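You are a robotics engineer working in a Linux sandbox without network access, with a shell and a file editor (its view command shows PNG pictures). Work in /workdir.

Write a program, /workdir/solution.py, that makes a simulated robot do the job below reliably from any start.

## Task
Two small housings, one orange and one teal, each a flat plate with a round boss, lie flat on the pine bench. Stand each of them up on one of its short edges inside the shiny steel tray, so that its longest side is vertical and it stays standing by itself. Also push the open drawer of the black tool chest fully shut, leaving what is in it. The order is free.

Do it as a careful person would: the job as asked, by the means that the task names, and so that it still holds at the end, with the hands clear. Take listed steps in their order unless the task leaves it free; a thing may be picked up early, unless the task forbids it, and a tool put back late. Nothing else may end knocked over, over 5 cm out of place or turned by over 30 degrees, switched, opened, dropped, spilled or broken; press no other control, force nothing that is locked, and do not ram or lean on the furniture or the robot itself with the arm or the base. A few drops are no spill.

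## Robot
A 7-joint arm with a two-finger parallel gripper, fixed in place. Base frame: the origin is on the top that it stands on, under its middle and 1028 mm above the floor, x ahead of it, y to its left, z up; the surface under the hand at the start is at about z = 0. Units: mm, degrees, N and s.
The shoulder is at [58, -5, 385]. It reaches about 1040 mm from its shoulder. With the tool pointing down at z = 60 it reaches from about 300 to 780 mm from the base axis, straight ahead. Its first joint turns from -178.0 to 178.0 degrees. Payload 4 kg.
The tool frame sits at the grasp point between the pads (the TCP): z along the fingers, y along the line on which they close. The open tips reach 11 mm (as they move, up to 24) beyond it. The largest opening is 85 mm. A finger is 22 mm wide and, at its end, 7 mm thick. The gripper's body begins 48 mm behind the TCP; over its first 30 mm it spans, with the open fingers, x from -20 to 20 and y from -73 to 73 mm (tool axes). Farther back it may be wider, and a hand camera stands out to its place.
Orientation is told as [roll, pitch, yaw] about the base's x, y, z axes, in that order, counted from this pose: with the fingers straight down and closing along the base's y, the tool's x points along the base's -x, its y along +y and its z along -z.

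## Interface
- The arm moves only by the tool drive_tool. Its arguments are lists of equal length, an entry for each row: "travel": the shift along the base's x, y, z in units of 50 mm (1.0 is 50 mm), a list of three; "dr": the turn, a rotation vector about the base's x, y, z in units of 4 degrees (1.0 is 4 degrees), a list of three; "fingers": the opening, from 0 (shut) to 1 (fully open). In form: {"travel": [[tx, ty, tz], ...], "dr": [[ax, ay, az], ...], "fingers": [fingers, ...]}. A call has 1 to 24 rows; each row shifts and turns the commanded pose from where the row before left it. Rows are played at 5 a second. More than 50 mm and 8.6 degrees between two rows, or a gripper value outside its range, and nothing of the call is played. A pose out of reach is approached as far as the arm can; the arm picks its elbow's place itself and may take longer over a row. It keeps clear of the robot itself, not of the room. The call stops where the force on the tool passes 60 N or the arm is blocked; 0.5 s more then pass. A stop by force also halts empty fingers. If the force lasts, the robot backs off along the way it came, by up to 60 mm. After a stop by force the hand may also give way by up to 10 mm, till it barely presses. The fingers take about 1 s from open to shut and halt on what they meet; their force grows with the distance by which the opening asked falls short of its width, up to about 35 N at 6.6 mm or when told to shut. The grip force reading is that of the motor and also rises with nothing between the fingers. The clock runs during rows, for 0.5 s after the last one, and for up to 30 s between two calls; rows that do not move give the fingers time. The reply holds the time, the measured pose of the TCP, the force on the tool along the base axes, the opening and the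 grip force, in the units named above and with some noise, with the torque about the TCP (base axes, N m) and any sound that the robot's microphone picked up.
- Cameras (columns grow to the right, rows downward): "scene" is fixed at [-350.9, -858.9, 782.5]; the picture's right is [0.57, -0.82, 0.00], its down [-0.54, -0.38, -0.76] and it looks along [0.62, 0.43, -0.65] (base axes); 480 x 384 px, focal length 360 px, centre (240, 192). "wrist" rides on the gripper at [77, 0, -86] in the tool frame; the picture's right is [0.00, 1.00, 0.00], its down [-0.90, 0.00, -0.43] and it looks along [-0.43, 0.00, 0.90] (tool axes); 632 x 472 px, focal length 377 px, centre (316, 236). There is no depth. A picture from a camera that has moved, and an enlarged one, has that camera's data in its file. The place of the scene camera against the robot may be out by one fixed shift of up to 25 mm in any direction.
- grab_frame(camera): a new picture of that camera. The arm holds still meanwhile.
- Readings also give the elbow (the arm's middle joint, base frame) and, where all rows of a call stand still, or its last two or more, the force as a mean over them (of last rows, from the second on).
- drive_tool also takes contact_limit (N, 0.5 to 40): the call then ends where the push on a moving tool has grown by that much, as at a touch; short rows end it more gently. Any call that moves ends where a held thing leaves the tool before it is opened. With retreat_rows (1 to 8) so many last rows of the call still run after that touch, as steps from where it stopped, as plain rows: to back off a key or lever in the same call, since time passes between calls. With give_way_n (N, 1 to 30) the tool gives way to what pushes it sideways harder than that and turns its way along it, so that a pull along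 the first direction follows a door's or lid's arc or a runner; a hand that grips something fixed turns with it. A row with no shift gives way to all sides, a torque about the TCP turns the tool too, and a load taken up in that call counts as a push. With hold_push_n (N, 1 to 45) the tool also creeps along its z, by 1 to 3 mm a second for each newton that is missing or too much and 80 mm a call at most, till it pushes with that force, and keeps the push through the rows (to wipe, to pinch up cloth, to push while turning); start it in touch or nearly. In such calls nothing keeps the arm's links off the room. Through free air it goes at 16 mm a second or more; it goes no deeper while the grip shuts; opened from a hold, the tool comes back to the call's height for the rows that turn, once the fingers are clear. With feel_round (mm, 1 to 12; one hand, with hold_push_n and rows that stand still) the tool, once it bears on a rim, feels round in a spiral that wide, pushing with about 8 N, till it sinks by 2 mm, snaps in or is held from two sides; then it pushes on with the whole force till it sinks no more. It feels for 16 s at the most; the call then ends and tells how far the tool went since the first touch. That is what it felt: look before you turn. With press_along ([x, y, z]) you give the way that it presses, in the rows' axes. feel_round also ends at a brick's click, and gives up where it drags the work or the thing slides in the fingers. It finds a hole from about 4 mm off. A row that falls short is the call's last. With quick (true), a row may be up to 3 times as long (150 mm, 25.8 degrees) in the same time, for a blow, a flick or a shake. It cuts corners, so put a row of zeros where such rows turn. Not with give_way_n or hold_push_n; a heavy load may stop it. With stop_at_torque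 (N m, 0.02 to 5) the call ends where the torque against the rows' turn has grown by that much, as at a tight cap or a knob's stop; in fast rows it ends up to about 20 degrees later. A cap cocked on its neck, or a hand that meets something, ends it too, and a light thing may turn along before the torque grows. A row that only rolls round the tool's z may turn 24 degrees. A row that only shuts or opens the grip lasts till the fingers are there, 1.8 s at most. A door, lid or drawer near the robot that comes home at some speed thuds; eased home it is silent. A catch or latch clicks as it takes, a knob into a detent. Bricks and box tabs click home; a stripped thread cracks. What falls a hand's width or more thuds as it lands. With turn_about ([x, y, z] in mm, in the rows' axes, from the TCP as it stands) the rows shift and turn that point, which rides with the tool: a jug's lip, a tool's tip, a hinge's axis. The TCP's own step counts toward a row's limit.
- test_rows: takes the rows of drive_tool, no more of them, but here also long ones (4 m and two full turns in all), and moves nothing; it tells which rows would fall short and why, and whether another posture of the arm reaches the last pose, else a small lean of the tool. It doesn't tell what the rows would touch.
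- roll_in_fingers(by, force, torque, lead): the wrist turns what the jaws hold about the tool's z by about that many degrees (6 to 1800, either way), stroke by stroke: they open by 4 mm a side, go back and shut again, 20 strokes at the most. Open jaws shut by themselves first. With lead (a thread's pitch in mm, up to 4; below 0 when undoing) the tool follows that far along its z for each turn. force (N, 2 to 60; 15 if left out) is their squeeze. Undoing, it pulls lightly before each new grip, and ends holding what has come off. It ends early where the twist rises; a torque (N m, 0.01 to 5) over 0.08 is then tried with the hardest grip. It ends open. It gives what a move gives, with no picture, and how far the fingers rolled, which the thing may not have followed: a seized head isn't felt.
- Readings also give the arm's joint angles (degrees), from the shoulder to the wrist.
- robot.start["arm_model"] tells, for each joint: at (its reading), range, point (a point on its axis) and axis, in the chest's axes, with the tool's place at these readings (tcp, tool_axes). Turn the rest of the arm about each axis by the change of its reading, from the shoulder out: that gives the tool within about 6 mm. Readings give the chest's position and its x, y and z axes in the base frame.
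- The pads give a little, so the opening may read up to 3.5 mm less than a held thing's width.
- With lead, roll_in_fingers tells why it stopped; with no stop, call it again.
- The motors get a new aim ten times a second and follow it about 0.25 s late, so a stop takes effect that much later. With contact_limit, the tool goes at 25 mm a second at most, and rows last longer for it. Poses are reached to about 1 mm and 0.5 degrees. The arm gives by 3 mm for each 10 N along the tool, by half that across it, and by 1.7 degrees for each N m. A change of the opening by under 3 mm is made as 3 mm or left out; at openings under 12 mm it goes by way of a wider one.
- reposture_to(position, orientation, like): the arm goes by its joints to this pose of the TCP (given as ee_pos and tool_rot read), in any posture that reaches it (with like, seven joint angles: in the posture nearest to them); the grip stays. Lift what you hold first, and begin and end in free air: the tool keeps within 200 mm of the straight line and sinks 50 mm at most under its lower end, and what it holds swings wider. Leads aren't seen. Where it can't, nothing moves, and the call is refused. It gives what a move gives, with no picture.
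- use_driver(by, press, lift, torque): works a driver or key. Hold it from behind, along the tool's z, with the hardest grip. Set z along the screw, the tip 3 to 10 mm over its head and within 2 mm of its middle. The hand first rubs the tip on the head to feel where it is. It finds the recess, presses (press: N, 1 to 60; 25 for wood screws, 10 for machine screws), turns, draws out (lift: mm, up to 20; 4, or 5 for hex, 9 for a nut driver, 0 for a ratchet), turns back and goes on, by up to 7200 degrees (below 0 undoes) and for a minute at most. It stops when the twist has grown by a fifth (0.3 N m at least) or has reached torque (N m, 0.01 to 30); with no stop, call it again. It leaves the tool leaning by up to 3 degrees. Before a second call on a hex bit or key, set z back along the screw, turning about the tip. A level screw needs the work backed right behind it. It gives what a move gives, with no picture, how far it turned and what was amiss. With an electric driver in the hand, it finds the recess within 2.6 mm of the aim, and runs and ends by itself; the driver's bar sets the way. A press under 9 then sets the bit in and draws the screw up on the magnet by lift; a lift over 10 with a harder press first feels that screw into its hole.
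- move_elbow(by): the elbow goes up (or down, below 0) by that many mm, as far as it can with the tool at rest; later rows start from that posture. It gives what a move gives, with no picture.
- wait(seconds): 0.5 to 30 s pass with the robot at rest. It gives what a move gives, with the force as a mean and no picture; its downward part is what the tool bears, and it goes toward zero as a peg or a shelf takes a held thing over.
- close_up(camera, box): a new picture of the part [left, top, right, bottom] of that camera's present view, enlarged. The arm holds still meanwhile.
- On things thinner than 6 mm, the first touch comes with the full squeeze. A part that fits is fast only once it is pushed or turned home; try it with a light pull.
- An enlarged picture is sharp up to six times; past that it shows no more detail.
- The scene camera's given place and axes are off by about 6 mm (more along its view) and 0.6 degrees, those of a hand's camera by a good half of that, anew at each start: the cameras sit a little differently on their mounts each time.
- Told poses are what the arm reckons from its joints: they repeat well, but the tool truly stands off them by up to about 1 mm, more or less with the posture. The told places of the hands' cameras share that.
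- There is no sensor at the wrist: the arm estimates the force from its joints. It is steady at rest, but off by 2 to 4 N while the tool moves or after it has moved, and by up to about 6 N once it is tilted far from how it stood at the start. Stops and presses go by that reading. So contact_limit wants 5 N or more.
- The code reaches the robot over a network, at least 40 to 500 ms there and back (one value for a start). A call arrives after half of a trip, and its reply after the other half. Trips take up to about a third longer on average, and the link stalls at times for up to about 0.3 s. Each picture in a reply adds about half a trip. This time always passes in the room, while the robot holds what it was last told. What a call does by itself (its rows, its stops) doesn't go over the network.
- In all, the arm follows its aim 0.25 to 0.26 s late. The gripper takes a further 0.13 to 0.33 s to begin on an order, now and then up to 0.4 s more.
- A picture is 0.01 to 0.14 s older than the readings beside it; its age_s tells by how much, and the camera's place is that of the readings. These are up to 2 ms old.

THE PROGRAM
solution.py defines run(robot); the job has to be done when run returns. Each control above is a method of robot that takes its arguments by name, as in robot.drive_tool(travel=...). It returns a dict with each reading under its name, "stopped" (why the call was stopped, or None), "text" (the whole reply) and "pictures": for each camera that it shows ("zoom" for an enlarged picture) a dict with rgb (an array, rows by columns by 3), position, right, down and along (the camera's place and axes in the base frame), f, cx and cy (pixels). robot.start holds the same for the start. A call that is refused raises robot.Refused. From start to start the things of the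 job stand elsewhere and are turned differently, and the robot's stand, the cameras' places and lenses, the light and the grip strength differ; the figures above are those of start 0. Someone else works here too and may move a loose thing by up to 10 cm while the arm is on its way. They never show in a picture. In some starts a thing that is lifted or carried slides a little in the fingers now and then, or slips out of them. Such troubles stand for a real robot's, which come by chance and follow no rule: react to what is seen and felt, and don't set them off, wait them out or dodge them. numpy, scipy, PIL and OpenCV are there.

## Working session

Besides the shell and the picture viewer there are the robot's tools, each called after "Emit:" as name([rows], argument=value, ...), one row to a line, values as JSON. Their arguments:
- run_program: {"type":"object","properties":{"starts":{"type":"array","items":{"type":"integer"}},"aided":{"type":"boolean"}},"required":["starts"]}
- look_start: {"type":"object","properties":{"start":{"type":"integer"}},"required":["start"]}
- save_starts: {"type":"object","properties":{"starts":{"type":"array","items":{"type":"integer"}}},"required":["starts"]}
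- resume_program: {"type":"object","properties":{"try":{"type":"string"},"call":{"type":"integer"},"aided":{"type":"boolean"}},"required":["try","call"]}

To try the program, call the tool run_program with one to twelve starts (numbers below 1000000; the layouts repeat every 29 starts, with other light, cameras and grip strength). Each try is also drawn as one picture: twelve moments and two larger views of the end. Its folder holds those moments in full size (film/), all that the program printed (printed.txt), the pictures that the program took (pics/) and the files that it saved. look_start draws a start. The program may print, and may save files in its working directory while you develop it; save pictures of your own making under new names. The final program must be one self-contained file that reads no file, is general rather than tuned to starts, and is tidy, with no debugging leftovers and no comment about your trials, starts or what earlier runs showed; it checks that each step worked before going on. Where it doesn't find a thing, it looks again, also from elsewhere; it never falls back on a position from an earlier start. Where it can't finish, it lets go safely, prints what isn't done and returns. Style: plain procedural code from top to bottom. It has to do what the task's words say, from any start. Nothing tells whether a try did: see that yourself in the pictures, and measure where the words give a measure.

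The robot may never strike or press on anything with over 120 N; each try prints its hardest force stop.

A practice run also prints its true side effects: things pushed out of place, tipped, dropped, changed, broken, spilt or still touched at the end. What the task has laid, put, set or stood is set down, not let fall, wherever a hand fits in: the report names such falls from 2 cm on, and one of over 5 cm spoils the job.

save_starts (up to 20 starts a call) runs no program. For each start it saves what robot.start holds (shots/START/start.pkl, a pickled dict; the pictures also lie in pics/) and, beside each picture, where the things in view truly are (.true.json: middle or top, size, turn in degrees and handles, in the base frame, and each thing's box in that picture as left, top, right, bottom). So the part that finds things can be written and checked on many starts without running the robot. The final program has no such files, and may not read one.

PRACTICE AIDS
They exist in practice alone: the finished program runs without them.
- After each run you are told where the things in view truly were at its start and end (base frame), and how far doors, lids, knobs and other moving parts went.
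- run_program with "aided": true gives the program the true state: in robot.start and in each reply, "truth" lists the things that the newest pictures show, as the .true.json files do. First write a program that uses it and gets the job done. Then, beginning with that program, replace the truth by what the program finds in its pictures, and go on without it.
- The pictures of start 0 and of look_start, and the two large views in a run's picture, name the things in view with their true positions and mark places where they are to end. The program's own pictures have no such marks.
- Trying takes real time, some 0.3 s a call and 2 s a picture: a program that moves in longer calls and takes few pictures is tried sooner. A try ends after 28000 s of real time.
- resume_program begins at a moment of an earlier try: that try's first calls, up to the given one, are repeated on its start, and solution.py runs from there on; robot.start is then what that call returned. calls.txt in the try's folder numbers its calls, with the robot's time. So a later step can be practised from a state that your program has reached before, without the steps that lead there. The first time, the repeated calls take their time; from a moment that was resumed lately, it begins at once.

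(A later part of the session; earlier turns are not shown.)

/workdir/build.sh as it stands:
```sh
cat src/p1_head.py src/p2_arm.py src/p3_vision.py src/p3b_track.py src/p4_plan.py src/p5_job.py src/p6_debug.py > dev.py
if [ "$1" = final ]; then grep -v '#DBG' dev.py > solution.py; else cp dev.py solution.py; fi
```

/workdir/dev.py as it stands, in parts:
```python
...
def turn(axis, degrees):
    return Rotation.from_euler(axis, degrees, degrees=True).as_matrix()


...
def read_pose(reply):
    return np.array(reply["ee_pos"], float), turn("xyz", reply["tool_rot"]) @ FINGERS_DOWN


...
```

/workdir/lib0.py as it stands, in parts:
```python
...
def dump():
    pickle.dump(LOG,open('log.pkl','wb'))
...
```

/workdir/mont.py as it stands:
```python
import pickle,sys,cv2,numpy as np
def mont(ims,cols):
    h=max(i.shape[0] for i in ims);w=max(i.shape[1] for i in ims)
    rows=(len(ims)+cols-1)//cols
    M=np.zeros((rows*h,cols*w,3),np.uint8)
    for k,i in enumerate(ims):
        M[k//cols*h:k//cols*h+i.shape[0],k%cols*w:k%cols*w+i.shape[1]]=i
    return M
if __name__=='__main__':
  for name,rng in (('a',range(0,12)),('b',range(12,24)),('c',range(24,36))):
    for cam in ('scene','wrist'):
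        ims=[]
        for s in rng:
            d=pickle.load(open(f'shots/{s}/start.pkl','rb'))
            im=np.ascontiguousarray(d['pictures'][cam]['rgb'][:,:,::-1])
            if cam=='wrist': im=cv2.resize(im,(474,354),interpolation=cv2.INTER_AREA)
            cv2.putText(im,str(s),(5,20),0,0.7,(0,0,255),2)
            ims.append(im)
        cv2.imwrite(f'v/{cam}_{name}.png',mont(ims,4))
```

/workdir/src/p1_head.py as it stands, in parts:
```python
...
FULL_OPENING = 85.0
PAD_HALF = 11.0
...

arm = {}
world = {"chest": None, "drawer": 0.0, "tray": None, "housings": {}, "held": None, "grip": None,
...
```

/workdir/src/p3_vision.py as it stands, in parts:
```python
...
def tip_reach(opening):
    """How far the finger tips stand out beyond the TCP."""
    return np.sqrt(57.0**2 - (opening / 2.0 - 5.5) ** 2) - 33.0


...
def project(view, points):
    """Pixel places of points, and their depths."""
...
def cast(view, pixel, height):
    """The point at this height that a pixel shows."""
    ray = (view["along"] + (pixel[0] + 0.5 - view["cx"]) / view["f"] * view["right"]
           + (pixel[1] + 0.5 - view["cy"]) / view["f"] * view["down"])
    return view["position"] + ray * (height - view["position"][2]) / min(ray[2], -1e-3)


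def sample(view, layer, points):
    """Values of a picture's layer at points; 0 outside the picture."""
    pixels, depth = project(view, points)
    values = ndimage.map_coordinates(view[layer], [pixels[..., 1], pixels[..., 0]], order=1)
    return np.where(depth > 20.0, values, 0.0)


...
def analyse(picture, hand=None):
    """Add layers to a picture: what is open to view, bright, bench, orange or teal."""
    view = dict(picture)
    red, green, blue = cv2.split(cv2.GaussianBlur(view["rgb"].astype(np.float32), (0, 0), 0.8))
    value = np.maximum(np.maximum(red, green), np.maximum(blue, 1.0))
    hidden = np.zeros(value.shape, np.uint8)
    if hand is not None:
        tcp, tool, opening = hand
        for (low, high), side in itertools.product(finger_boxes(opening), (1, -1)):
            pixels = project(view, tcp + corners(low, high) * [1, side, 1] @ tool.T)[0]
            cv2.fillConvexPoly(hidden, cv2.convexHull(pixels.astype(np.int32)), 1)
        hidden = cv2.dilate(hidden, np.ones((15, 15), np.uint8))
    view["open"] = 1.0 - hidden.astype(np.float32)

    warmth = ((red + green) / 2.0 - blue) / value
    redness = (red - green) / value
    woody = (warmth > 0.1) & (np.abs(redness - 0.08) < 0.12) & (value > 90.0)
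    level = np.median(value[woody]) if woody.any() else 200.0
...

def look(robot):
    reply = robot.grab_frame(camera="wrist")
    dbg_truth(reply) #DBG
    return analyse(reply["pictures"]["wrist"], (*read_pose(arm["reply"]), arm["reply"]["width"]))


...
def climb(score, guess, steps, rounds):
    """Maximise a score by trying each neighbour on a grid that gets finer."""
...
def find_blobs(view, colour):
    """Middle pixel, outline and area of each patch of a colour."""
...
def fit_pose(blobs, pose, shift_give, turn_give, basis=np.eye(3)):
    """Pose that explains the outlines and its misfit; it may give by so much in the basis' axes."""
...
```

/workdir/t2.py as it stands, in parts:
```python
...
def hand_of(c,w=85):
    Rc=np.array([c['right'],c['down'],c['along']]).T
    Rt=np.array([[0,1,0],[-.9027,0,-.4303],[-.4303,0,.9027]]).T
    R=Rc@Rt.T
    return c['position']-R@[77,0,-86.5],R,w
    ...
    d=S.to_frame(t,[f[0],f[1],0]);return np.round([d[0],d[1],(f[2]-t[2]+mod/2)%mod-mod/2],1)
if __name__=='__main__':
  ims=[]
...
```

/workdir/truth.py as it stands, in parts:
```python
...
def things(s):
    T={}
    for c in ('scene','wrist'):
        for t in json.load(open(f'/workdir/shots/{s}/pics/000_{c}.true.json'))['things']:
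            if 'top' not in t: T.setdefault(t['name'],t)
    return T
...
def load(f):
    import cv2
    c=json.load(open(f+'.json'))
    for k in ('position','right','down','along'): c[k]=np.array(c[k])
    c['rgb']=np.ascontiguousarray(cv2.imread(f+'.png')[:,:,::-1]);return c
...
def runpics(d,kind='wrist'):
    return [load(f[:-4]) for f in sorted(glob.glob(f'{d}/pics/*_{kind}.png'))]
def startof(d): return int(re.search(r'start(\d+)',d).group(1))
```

Emit:
run_program(starts=[17], aided=true)

```text
start 17: the program ran to its end; ended at 349 s after 197 calls; force stops 0; side effects: none; picture: runs/009_start17/film.png
truly, at the start (base frame, mm): orange printed housing middle [305.0, -208.0, 10.0], turned -162.0 degrees; screw tray top [320.0, -460.0, 4.0], turned 180.0 degrees; teal printed housing middle [118.0, -236.0, 10.0], turned 5.0 degrees; tool chest tape drawer middle [333.0, -930.0, 38.0], slid to 120.0 (shut 0.0, open 242.0)
truly, at the end (base frame, mm): orange printed housing middle [327.0, -447.0, 14.0], turned 169.0 degrees; screw tray top [320.0, -460.0, 4.0], turned 180.0 degrees; teal printed housing middle [118.0, -236.0, 10.0], turned 5.0 degrees; tool chest tape drawer middle [453.0, -930.0, 38.0], slid to 0.0 (shut 0.0, open 242.0); screw tray middle [320.0, -460.0, 20.0], turned 180.0 degrees; tape measure middle [500.0, -300.0, 33.0], turned -150.0 degrees
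truly, parts that move: tool chest tape drawer slides from 0 (shut) to 242 (open) mm: 120 at the start, 0 to 120 on the way, 0 at the end; tool chest bit drawer slides from 0 (shut) to 242 (open) mm: 0 at the start, 0 to 0 on the way, 0 at the end; tool chest wrench drawer slides from 0 (shut) to 242 (open) mm: 0 at the start, 0 to 0 on the way, 0 at the end; tool chest driver drawer slides from 0 (shut) to 242 (open) mm: 0 at the start, 0 to 0 on the way, 0 at the end; tool chest socket drawer slides from 0 (shut) to 242 (open) mm: 0 at the start, 0 to 0 on the way, 0 at the end; tool chest lid turns from 0 (shut) to 80 (open) degrees: -0 at the start, -0 to -0 on the way, -0 at the end
ange flat err [-10.1   2.6  -6.2] -2.4 tilt 180 0.0 1.46 hover
252 route 2 [-83.  41.   0.  86. -32.  53. 103.]
259 tray err [3. 3.] -0.3 0.9177393
259 orange flat err [ 4.7  7.6 -7.9] -0.7 tilt 180 0.0 0.67 []
259 route 1 [-79.  27.   0. 116. -42.  40. 113.]
263 tray err [3.5 2.5] 0.0 0.9047621
263 orange flat err [ 4.7  6.5 -9.5] -1.3 tilt 180 0.0 0.73 []
267 route 1 [-58.  50.   0.  92.   0.  39. 136.]
270 take orange 26 50.0 11.0 0 63.6
270 orange flat err [-5.5 -6.4 -9.5] -0.9 tilt 180 0.0 1.32 hover
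272 route 1 [-83.  41.   0.  87. -32.  53. 103.]
277 tray err [3. 3.] -0.3 0.89341354
277 orange flat err [ 4.6  7.5 -7.6] -0.6 tilt 180 0.0 0.66 []
277 route 1 [-79.  27.   0. 116. -42.  40. 113.]
282 tray err [3.5 2.5] 0.0 0.8866463
282 orange flat err [ 4.3  6.8 -9.7] -1.2 tilt 180 0.0 0.76 []
285 route 1 [-58.  50.   0.  92.   0.  39. 136.]
288 take orange 26 50.0 11.0 0 63.7
288 orange flat err [-5.2 -6.4 -9.7] -1.2 tilt 180 0.0 1.34 hover
291 route 1 [-83.  41.   0.  87. -32.  53. 103.]
295 tray err [3.5 3.5] 0.0 0.9196041
295 orange flat err [ 4.8  7.5 -7.1] -0.9 tilt 180 0.0 0.69 []
295 route 1 [-79.  27.   0. 116. -42.  40. 113.]
300 tray err [3.5 2.5] 0.0 0.8579406
300 orange flat err [ 4.4  6.7 -9.9] -1.0 tilt 180 0.0 0.67 []
304 route 1 [-58.  50.   0.  92.   0.  39. 136.]
306 take orange 26 50.0 11.0 0 63.7
306 orange flat err [-5.5 -6.5 -9.9] -0.6 tilt 180 0.0 1.34 hover
309 route 1 [-83.  41.   0.  87. -32.  53. 103.]
313 tray err [3.5 3. ] 0.0 0.897542
313 orange flat err [ 4.8  7.7 -7.8] -0.4 tilt 180 0.0 0.66 []
313 route 1 [-79.  27.   0. 116. -42.  40. 113.]
318 tray err [3.  2.5] -0.3 0.86398566
318 orange flat err [  4.4   6.9 -10.8] -1.0 tilt 180 0.0 0.92 []
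322 route 1 [-58.  50.   0.  92.   0.  39. 136.]
324 take orange 24 50.0 11.0 0 63.5
324 orange flat err [ -5.4  -6.9 -10.8] -0.6 tilt 180 0.0 1.3 hover
327 route 1 [-83.  41.   0.  87. -32.  53. 103.]
331 tray err [3.5 3.5] 0.0 0.9006805
331 orange flat err [ 4.9  7.7 -7.9] -0.7 tilt 180 0.0 0.67 []
331 route 1 [-79.  27.   0. 116. -42.  40. 113.]
336 tray err [3.5 2.5] 0.0 0.8607305
336 orange flat err [  4.5   7.1 -10.3] -0.9 tilt 180 0.0 0.85 []
339 route 1 [-58.  50.   0.  92.   0.  39. 136.]
342 take orange 24 50.0 11.0 0 63.6
342 orange flat err [ -5.3  -6.6 -10.3] -0.5 tilt 180 0.0 1.29 hover
345 route 1 [-83.  41.   0.  87. -32.  53. 103.]
349 tray err [3.5 3. ] 0.0 0.9009699
349 orange flat err [ 5.   7.5 -7.9] -0.8 tilt 180 0.0 0.7 []
drawer True [False, False] 349.1
```

```bash
cd /workdir && head -60 runs/009_start17/printed.txt | cut -c1-170
```

```text
17 chest err [-14.   10.    0.5] 0.0 now 120.0 120.0
17 tray [ 325. -457.    0.] 0.75894284
17 orange flat err [6.  1.5 1. ] 2.8 tilt 0 0.0 1.02 [np.float64(3.48), np.float64(3.94)]
17 teal flat err [ 4.2  1.3 -1.7] -0.0 tilt 0 0.0 1.17 []
17 route 3 [-96.  46.  30. 110.  92. -82. -29.]
41 chest err [10.8  6.8  0.5] 0.0 now 120.0 116.0 142.13657
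45 route 1 [-96.  88.  30.  47.  74. -84. -51.]
58 push -12.0 None [ 1.1 -0.6 -0.5]
60    -9.0 -1.3 None 
62    -8.5 1.2 None 
64    -8.5 2.6 None 
66    -8.5 4.4 None 
68    -8.5 7.4 None 
70    -8.4 9.5 None 
72    -8.4 11.3 None 
74    -8.4 13.3 None 
76    -8.4 16.0 None 
78    -8.3 18.0 None 
80    -8.3 19.7 None 
82    -8.3 21.7 None 
84    -8.3 24.8 None 
86    -8.3 26.3 None 
88    -8.2 28.3 None 
90    -8.2 29.9 None 
96 route 1 [-92.  54.  30.  88.  88. -80. -46.]
100 chest err [3.5 5.  0.5] 0.3 now 0.0 0.75 161.56168
100 route 1 [-44.  37.  30. 101. 141. -70. -27.]
107 orange flat err [-1.4  4.4  1.9] 0.2 tilt 0 0.0 0.44 []
107 teal flat err [-4.6  4.2  0.3] -0.7 tilt 0 0.0 0.6 []
112 route 1 [-94.  62.   0. 133. 100. -51.  19.]
116 take orange 14 40.0 11.0 55 74.1
116 orange flat err [-0.7  2.6  1.9] 0.3 tilt 0 0.0 0.29 hover
128   grip 40.0 32.8 [-1.1, 2.0, 1.5]
131   in hand [-0.7 -2.4  2.2] [-0.   2.2  0.1] 0.09 40.0
131 orange flat err [0.5 2.4 0.7] 0.1 tilt 0 2.2 0.09 held
131 route 1 [-81.  29.   0. 113. 140. -41. -68.]
139 tray err [5. 1.] 2.1 0.6726739
139 route 1 [-76.  51.   0. 100. 118. -40. 131.]
152   in hand [ 1.3 -3.1  1.1] [ -2.4 -13.2   0.3] 0.68 40.0
152 orange stand err [-3.1 -3.6 -2.5] 89.6 tilt 90 103.1 0.68 held
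152 set [45.  0. 29.] -35 35.6
152   in hand [-0.  -3.1  0.3] [-0.6  0.1  0.1] 0.68 40.0
152 orange stand err [-2.9 -3.6 -1.7] -88.8 tilt 90 103.0 0.68 held
152 route 1 [-59.  31.  30. 113. 125. -52. -55.]
167 tray err [5.5 1. ] 2.4 0.7591807
167 route 1 [-46.  47.  30. 105. 108. -39. 113.]
178   in hand [ 1.3 -3.  -2.2] [ 0.1 -3.1 -0. ] 0.81 40.0
178 orange stand err [-5.7 -1.7 -0.2] -8.3 tilt 77 93.2 0.81 held
178 set [45. -0. 29.] -22 36.5
188   touch stopped in row 15: the force on the tool changed by as much as was asked; the commanded pose now lies on the row's line, as far along as the tool got [-0.8  0
196 route 1 [-59.  31.  30. 113. 125. -52. -55.]
208 tray err [3. 3.] 0.0 0.9194947
208 orange flat err [ 4.6  7.7 -7.9] -0.7 tilt 180 0.0 0.67 []
208 route 1 [-64.  42.  30.  91. 127. -62. -62.]
212 tray err [3.  1.5] -0.7 0.86409485
212 orange flat err [  4.6   7.  -10.5] -1.2 tilt 180 0.0 0.82 []
216 route 1 [-41.  53.  30.  93. 146. -44. -16.]
219 take orange 20 50.0 11.0 0 63.2
219 orange flat err [ -5.   -6.9 -10.4] -0.5 tilt 180 0.0 1.32 hover
221 route 1 [-66.  44.  30.  87. 128. -65. -63.]
```

View /workdir/runs/009_start17/film.png

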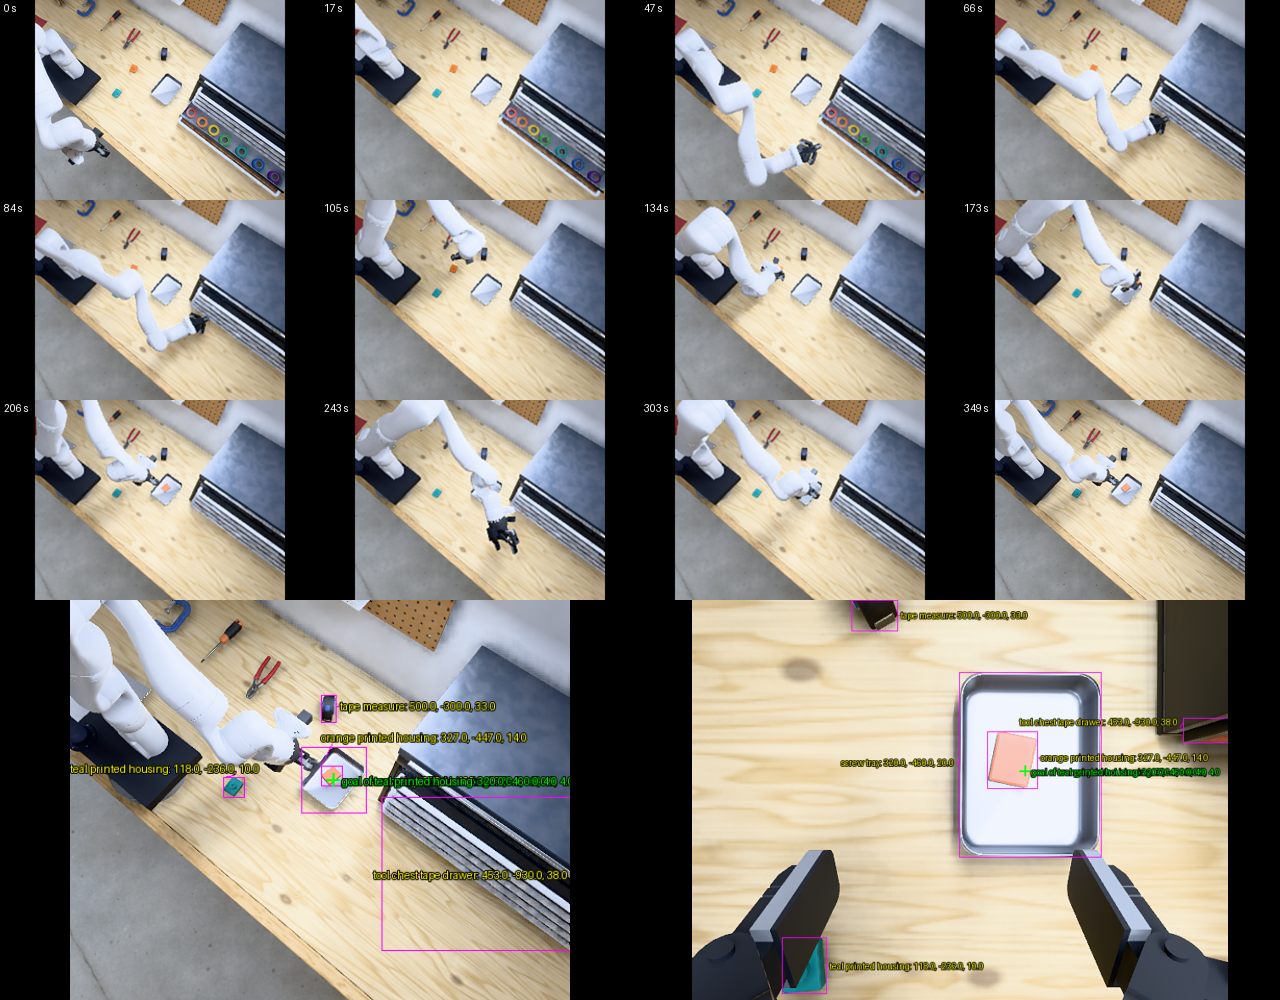

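```bash
cd /workdir && cat > show.py <<'EOF'
"""show.py rundir t0 t1 [crop] : wrist pictures between robot times, with colour masks outlined"""
from t2 import *
import sys
def times(d):
    return {int(l.split()[0]):float(l.split()[1]) for l in open(d+'/calls.txt')}
def pics(d,t0=0,t1=1e9):
    T=times(d)
    for f in sorted(glob.glob(d+'/pics/*_wrist.png')):
        n=int(os.path.basename(f).split('_')[0]);t=T.get(n-1,T.get(n,0))
        if t0<=t<=t1: yield n,t,load(f[:-4])
if __name__=='__main__':
    d=glob.glob('runs/'+sys.argv[1]+'*')[0];ts=[float(x) for x in sys.argv[2].split(',')];ims=[]
    P=list(pics(d))
    for t in ts:
        n,tt,c=min(P,key=lambda p:abs(p[1]-t));v=S.analyse(c,hand_of(c,float(sys.argv[3]) if len(sys.argv)>3 else 85))
        im=np.ascontiguousarray(c['rgb'][:,:,::-1])
        for col in S.COLOURS:
            for b in S.find_blobs(v,col):
                for p in b['outline']: cv2.circle(im,(int(round(p[0])),int(round(p[1]))),1,(255,0,255),-1)
        cv2.putText(im,f'{n} t={tt}',(5,20),0,.6,(0,0,255),2);ims.append(im)
    cv2.imwrite('v/a.png',mont(ims,2))
EOF
python show.py 009 131,152,178,219 40
```

```text
(no output)
```

View /workdir/v/a.png

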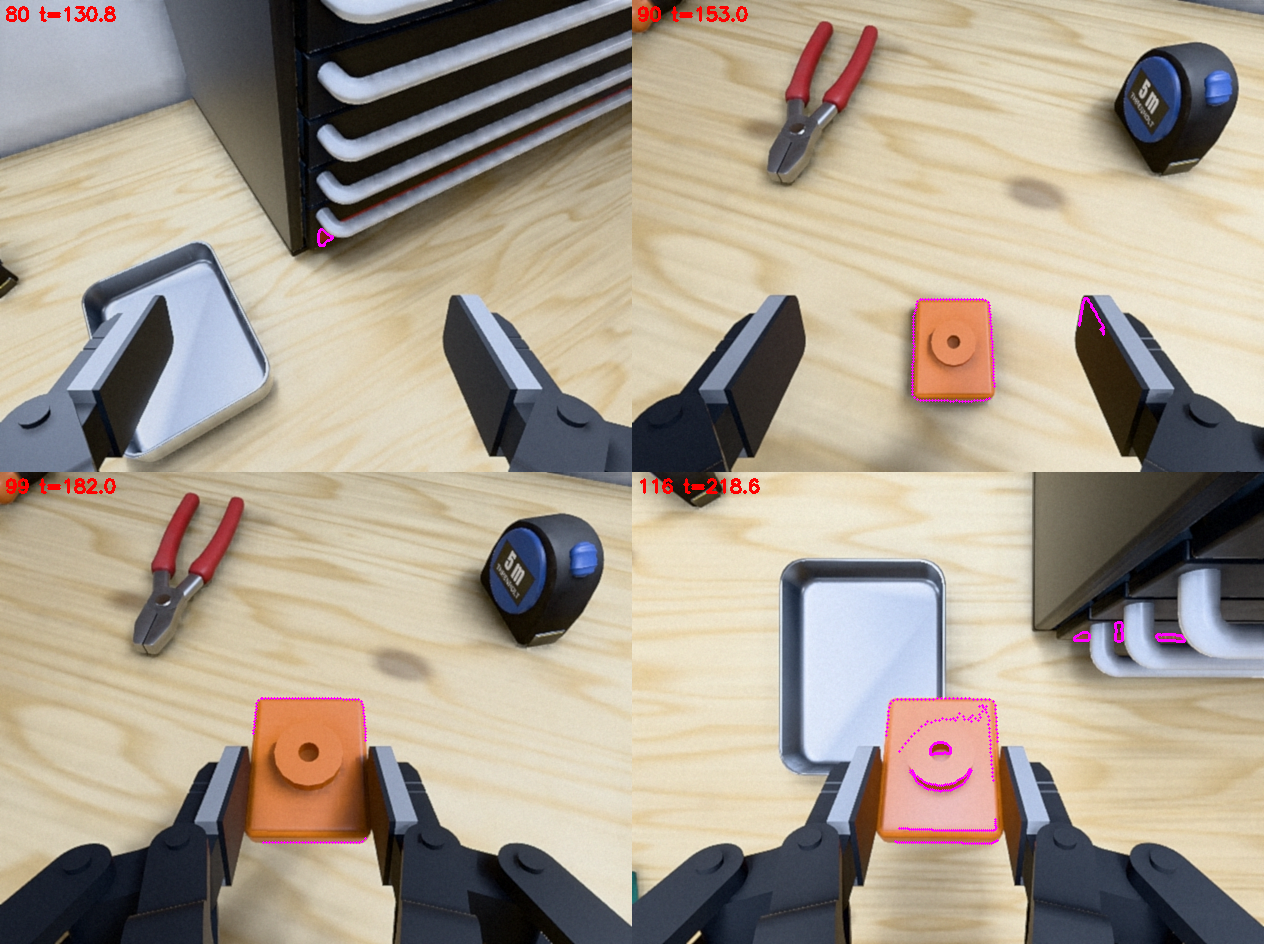

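```bash
cd /workdir && cat runs/009_start17/pics/099_wrist.json | head -c 600; echo; ls runs/009_start17/pics | grep png | tr '\n' ' '; grep grab runs/009_start17/calls.txt | head -30 | tr '\n' ';'
```

```text
{"position": [258.8, -218.9, 212.8], "right": [0.3109, -0.9504, 0.001], "down": [-0.826, -0.2707, -0.4945], "along": [0.4703, 0.153, -0.8691], "f": 376.8, "cx": 316.0, "cy": 236.0, "age_s": 0.046}
000_scene.png 000_wrist.png 004_wrist.png 006_wrist.png 009_wrist.png 011_wrist.png 014_wrist.png 022_wrist.png 025_wrist.png 078_wrist.png 080_wrist.png 083_wrist.png 085_wrist.png 090_wrist.png 099_wrist.png 103_wrist.png 105_wrist.png 109_wrist.png 110_wrist.png 114_wrist.png 116_wrist.png 120_wrist.png 133_wrist.png 135_wrist.png 137_wrist.png 139_wrist.png 143_wrist.png 146_wrist.png 148_wrist.png 150_wrist.png 153_wrist.png 160_wrist.png 165_wrist.png 167_wrist.png 169_wrist.png 171_wrist.png 174_wrist.png 178_wrist.png 180_wrist.png 182_wrist.png 184_wrist.png 188_wrist.png 191_wrist.png 193_wrist.png 195_wrist.png 197_wrist.png 201_wrist.png 204_wrist.png 206_wrist.png 208_wrist.png 210_wrist.png 214_wrist.png 217_wrist.png 219_wrist.png 221_wrist.png 223_wrist.png 227_wrist.png 230_wrist.png 232_wrist.png 3 6.4 s grab_frame;5 9.2 s grab_frame;7 12.0 s grab_frame;9 14.7 s grab_frame;11 17.5 s grab_frame;17 39.3 s grab_frame;19 41.3 s grab_frame;63 98.7 s grab_frame;65 100.6 s grab_frame;67 105.2 s grab_frame;69 107.0 s grab_frame;73 116.6 s grab_frame;80 131.0 s grab_frame;83 137.7 s grab_frame;85 139.5 s grab_frame;88 152.7 s grab_frame;89 153.0 s grab_frame;92 164.8 s grab_frame;94 166.8 s grab_frame;97 178.6 s grab_frame;107 206.1 s grab_frame;109 208.1 s grab_frame;111 210.1 s grab_frame;113 212.1 s grab_frame;116 218.8 s grab_frame;119 224.7 s grab_frame;121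 226.4 s grab_frame;123 228.9 s grab_frame;125 230.7 s grab_frame;131 249.4 s grab_frame;
```

```bash
cd /workdir && python - <<'EOF'
s=open('show.py').read()
a=s.index('def times');b=s.index("if __name__")
s=s[:a]+'''def pics(d,t0=0,t1=1e9):
    T=[(int(l.split()[0]),float(l.split()[1])) for l in open(d+'/calls.txt') if 'grab_frame' in l]
    F=sorted(glob.glob(d+'/pics/*_wrist.png'))[1:]
    for (n,t),f in zip(T[-len(F):],F):
        if t0<=t<=t1: yield n,t,load(f[:-4])
'''+s[b:]
open('show.py','w').write(s)
EOF
python show.py 009 152.7,178.6,210,218.8 40; grep touch runs/009_start17/printed.txt | cut -c150-
```

```text
the tool got [-0.8  0.4  0.6] [-0.4 -0.1  0.4] [-0.4  0.1  0.6] 40.0
```

View /workdir/v/a.png

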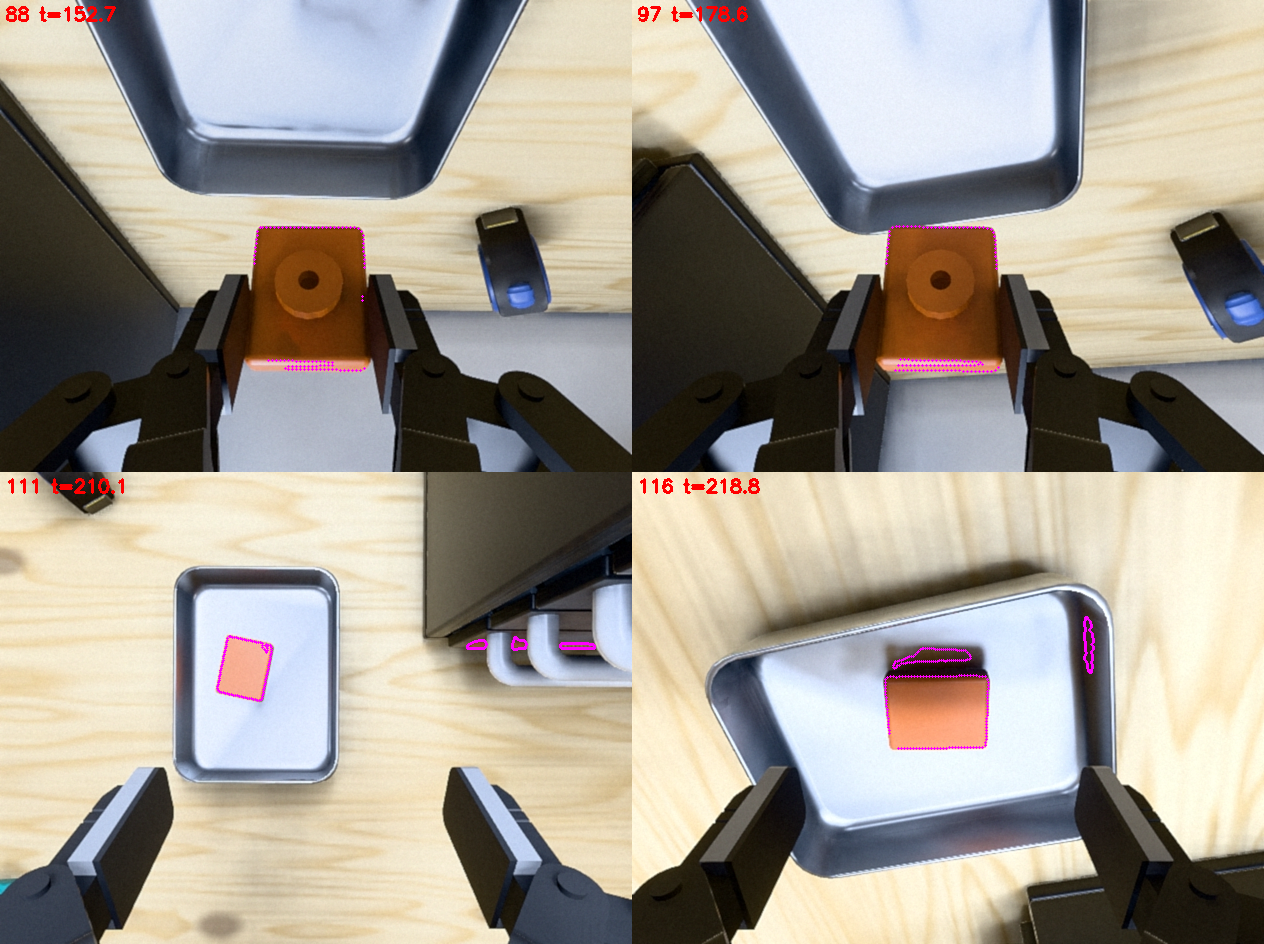

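```bash
cd /workdir && cat > t7.py <<'EOF'
from t2 import *
ims=[]
for s in (0,5,9,13,21,30):
    c=load(f'shots/{s}/pics/000_wrist');st=pickle.load(open(f'shots/{s}/start.pkl','rb'));tcp,tool=S.read_pose(st);w=st['width']
    im=cv2.resize(np.ascontiguousarray(c['rgb'][:,:,::-1]),None,fx=3,fy=3,interpolation=cv2.INTER_CUBIC)
    tip=S.tip_reach(w)
    for side in (1,-1):
        P=np.array([[11,side*w/2,tip-38],[11,side*w/2,tip],[-11,side*w/2,tip],[-11,side*w/2,tip-38]])
        px=(S.project(c,tcp+P@tool.T)[0]+.5)*3-.5
        cv2.polylines(im,[px.astype(np.int32)],True,(0,0,255),1)
    ims.append(np.hstack([im[800:,220:620],im[800:,1280:1680]]))
    print(s,c['f'],w,np.round((c['position']-tcp)@tool,1),np.round(c['along']@tool,4))
cv2.imwrite('v/a.png',cv2.resize(mont(ims,2),None,fx=.75,fy=.75,interpolation=cv2.INTER_AREA))
EOF
python t7.py
```

```text
0 376.8 85.2 [ 76.5  -0.2 -87. ] [-4.303e-01  6.000e-04  9.027e-01]
5 376.8 85.3 [ 76.7   0.3 -86.9] [-0.4293  0.0012  0.9032]
9 376.8 85.2 [ 76.7  -0.1 -86.6] [-4.299e-01  8.000e-04  9.029e-01]
13 376.8 85.1 [ 76.7   0.1 -86.7] [-4.308e-01  5.000e-04  9.025e-01]
21 376.8 85.2 [ 77.1  -0.1 -86.8] [-4.295e-01 -4.000e-04  9.031e-01]
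30 376.8 85.3 [ 76.9   0.1 -86.8] [-4.305e-01 -7.000e-04  9.025e-01]
```

View /workdir/v/a.png

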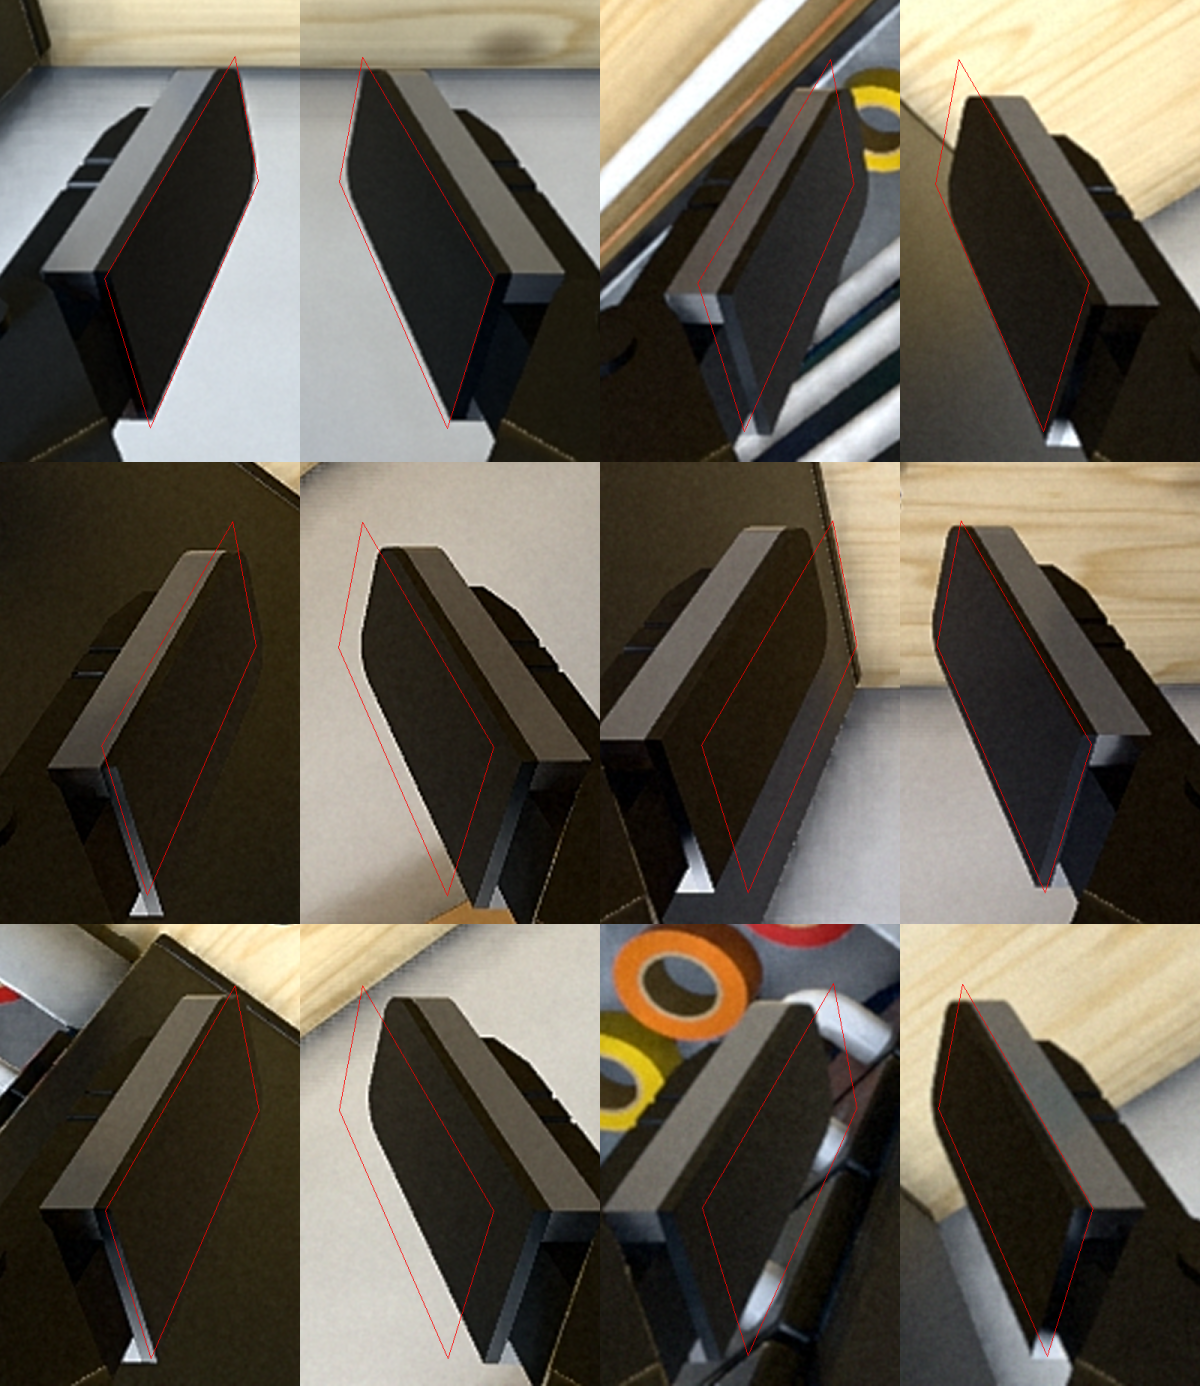

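```bash
cd /workdir && python - <<'EOF'
p='/workdir/src/p3_vision.py'
s=open(p).read()
s=s.replace('''    view = dict(picture)
''','''    view = dict(picture, picture=picture, hand=hand)
''')
s=s.replace('''        tcp, tool, opening = hand
''','''        tcp, tool, opening = hand
        view["position"] = picture["position"] + tool @ arm["camera_shift"]
''')
s=s.replace('''def look(robot):''','''def calibrate_camera(views):
    """Work out from the edges of the open pads where the hand's camera truly sits."""
    tip, side = tip_reach(FULL_OPENING), FULL_OPENING / 2.0
    edges = [((PAD_HALF, side + 1.2, tip - back), (0, 1, 0)) for back in range(6, 36, 3)]
    edges += [((-PAD_HALF, side, tip - back), (-1.5, 0, 0)) for back in range(6, 36, 3)]
    edges += [((x, side, tip), (0, 0, 1.5)) for x in range(-6, 7, 2)]
    edges += [((PAD_HALF, side + y, tip - 37.5), (0, 0, 1)) for y in range(2, 7)]
    points, brighter = (np.vstack([part, part * [1, -1, 1]]) for part in np.array(edges, float).swapaxes(0, 1))

    def contrast(shift, gap):
        pairs = np.stack([points + gap * brighter, points - gap * brighter]) - shift
        values = sum(sample(view, "bright", view["hand"][0] + pairs @ view["hand"][1].T) for view in views)
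        return (values[0] - values[1]).sum()

    shift = max(itertools.product(np.arange(-7.5, 7.6, 1.5), repeat=3), key=lambda trial: contrast(trial, 1.5))
    arm["camera_shift"] = arm["camera_shift"] + climb(lambda trial: contrast(trial, 0.4), shift, [0.6] * 3, 3)


def look(robot):''')
open(p,'w').write(s)
p='/workdir/src/p1_head.py'
s=open(p).read()
s=s.replace('arm = {}','arm = {"camera_shift": np.zeros(3)}')
open(p,'w').write(s)
EOF
sh build.sh
cat > t8.py <<'EOF'
from t2 import *
np.set_printoptions(suppress=True,linewidth=200)
def calibrated(d,n=5):
    S.arm['camera_shift']=np.zeros(3)
    P=runpics(d);V=[S.analyse(c,hand_of(c)) for c in P[1:1+n]]
    S.calibrate_camera(V)
    return P,V
if __name__=='__main__':
  A=[]
  for d in sorted(glob.glob('runs/006*')+glob.glob('runs/008*')+glob.glob('runs/009*')):
    s=startof(d);t=time.time();P,V0=calibrated(d);t=time.time()-t;T=things(s%29)
    V1=[S.analyse(c,hand_of(c)) for c in P[1:6]];out=[]
    for V in (V0,V1):
        E=[]
        for v in V:
            tt=T.get('orange printed housing')
            for b in S.find_blobs(v,'orange'):
                if tt and b['whole'] and np.linalg.norm((S.cast(v,b['middle'],12)-tt['centre'])[:2])<20:
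                    p,m=S.fit_pose([b],(np.r_[tt['centre'][:2],7.],S.turn('z',tt['yaw'])),[30,30,.01],[.01,.01,40]);E.append(((p[0]-tt['centre'])*[1,1,0]@np.array([v['right'],v['down']]).T))
        out.append(np.round(np.mean(E,0),1) if E else None)
    print(s,np.round(S.arm['camera_shift'],1),*out,round(t,1));A.append(S.arm['camera_shift'])
  print(np.mean(A,0),np.std(A,0))
  A=[]
  for s in range(40):
    S.arm['camera_shift']=np.zeros(3);c=load(f'shots/{s}/pics/000_wrist');S.calibrate_camera([S.analyse(c,hand_of(c))]);A.append(S.arm['camera_shift'])
  print(np.mean(A,0),np.median(A,0),np.std(A,0))
EOF
python t8.py
```

```text
0 [-1.6 -0.4  0.4] [-1.2 -0.6] [-1.6  0.6] 0.3
25 [-0.3 -0.9 -6.9] [ 1.3 -2.3] [-0.5  0. ] 0.3
31 [ 5.4  5.  -2.4] [-7.1  2.8] [-3.1  0.5] 0.3
7 [-1.5  0.3 -2.6] [ 2. -2.] [ 2.2 -0.1] 0.3
31 [ 5.4  5.  -2.4] [-7.8  3.2] [-3.5  0.8] 0.4
58 [-2.8 -2.4  2.1] [3.6 0.6] [0.7 2.1] 0.4
60 [2.1 2.7 4.6] [-3.5  8.1] [-0.5  3.3] 0.4
63 [-2.2 -3.8  2.7] [3.8 1.5] [-0.1  1.8] 0.4
65 [-4.8 -0.8 -0.9] [ 2.8 -4.9] [2.5 0.3] 0.4
72 [-1.8  0.3 -1.4] [-2.7 -1.8] [-2.4  0.5] 0.4
75 [ 0.8  0.9 -1.8] [-6.2  1.2] [-5.   1.7] 0.4
80 [-1.5  3.2  4.4] [-7.9  4.5] [-4.3  2.7] 0.4
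82 [-0.4 -1.4  2.6] [5.4 4.3] [3.5 2.7] 0.4
83 [-3.2 -0.8 -3.6] [-1.1 -5.1] [-1.8 -1. ] 0.4
17 [-4.5  2.2  3.4] [-4.5 -2.8] [-2.5 -1.2] 1.1
[-0.74  0.61 -0.11] [2.96907393 2.45589088 3.2159602 ]
[-1.065    0.05625  1.50375] [-1.275 -0.3    2.1  ] [2.85094721 1.99129943 3.68684125]
```

```bash
cd /workdir && cat > t9.py <<'EOF'
from t8 import *
rows=[];ims=[]
for d in sorted(glob.glob('runs/006*')+glob.glob('runs/008*')+glob.glob('runs/009*')):
    s=startof(d);P,_=calibrated(d);T=things(s%29)
    for c in P[1:6]:
        v=S.analyse(c,hand_of(c))
        for col in S.COLOURS:
            tt=T.get(col+' printed housing')
            if not tt: continue
            px=S.project(v,tt['centre'])[0].astype(int)
            if 40<px[0]<592 and 40<px[1]<290:
                ims.append((col,s,c['rgb'][px[1]-36:px[1]+36,px[0]-36:px[0]+36]))
ims.sort(key=lambda x:x[0])
seen={};sel=[]
for col,s,im in ims:
    seen[col,s]=seen.get((col,s),0)+1
    if seen[col,s]<=2: sel.append((col,s,im))
pickle.dump(sel,open('v/crops.pkl','wb'))
cv2.imwrite('v/a.png',mont([cv2.resize(np.ascontiguousarray(im[:,:,::-1]),None,fx=1.75,fy=1.75) for _,_,im in sel],10))
for col,s,im in sel[::3]: print(col,s,np.median(im[30:42,30:42].reshape(-1,3),0),np.median(im[:8].reshape(-1,3),0))
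EOF
python t9.py
```

```text
orange 0 [255.  173.5 103. ] [255. 254. 223.]
orange 7 [237. 150. 105.] [232. 213. 171.]
orange 65 [254. 164. 124.] [248. 231. 201.]
orange 83 [253. 147.  61.] [247.  234.5 201. ]
teal 31 [179. 245. 255.] [255. 254. 222.]
teal 63 [ 61. 185. 198.] [220. 201. 165.]
teal 75 [ 32. 146. 153.] [221.5 201.  160. ]
teal 82 [ 79. 195. 206.] [255. 235. 194.]
teal 83 [120. 234. 254.] [255.  254.  227.5]
```

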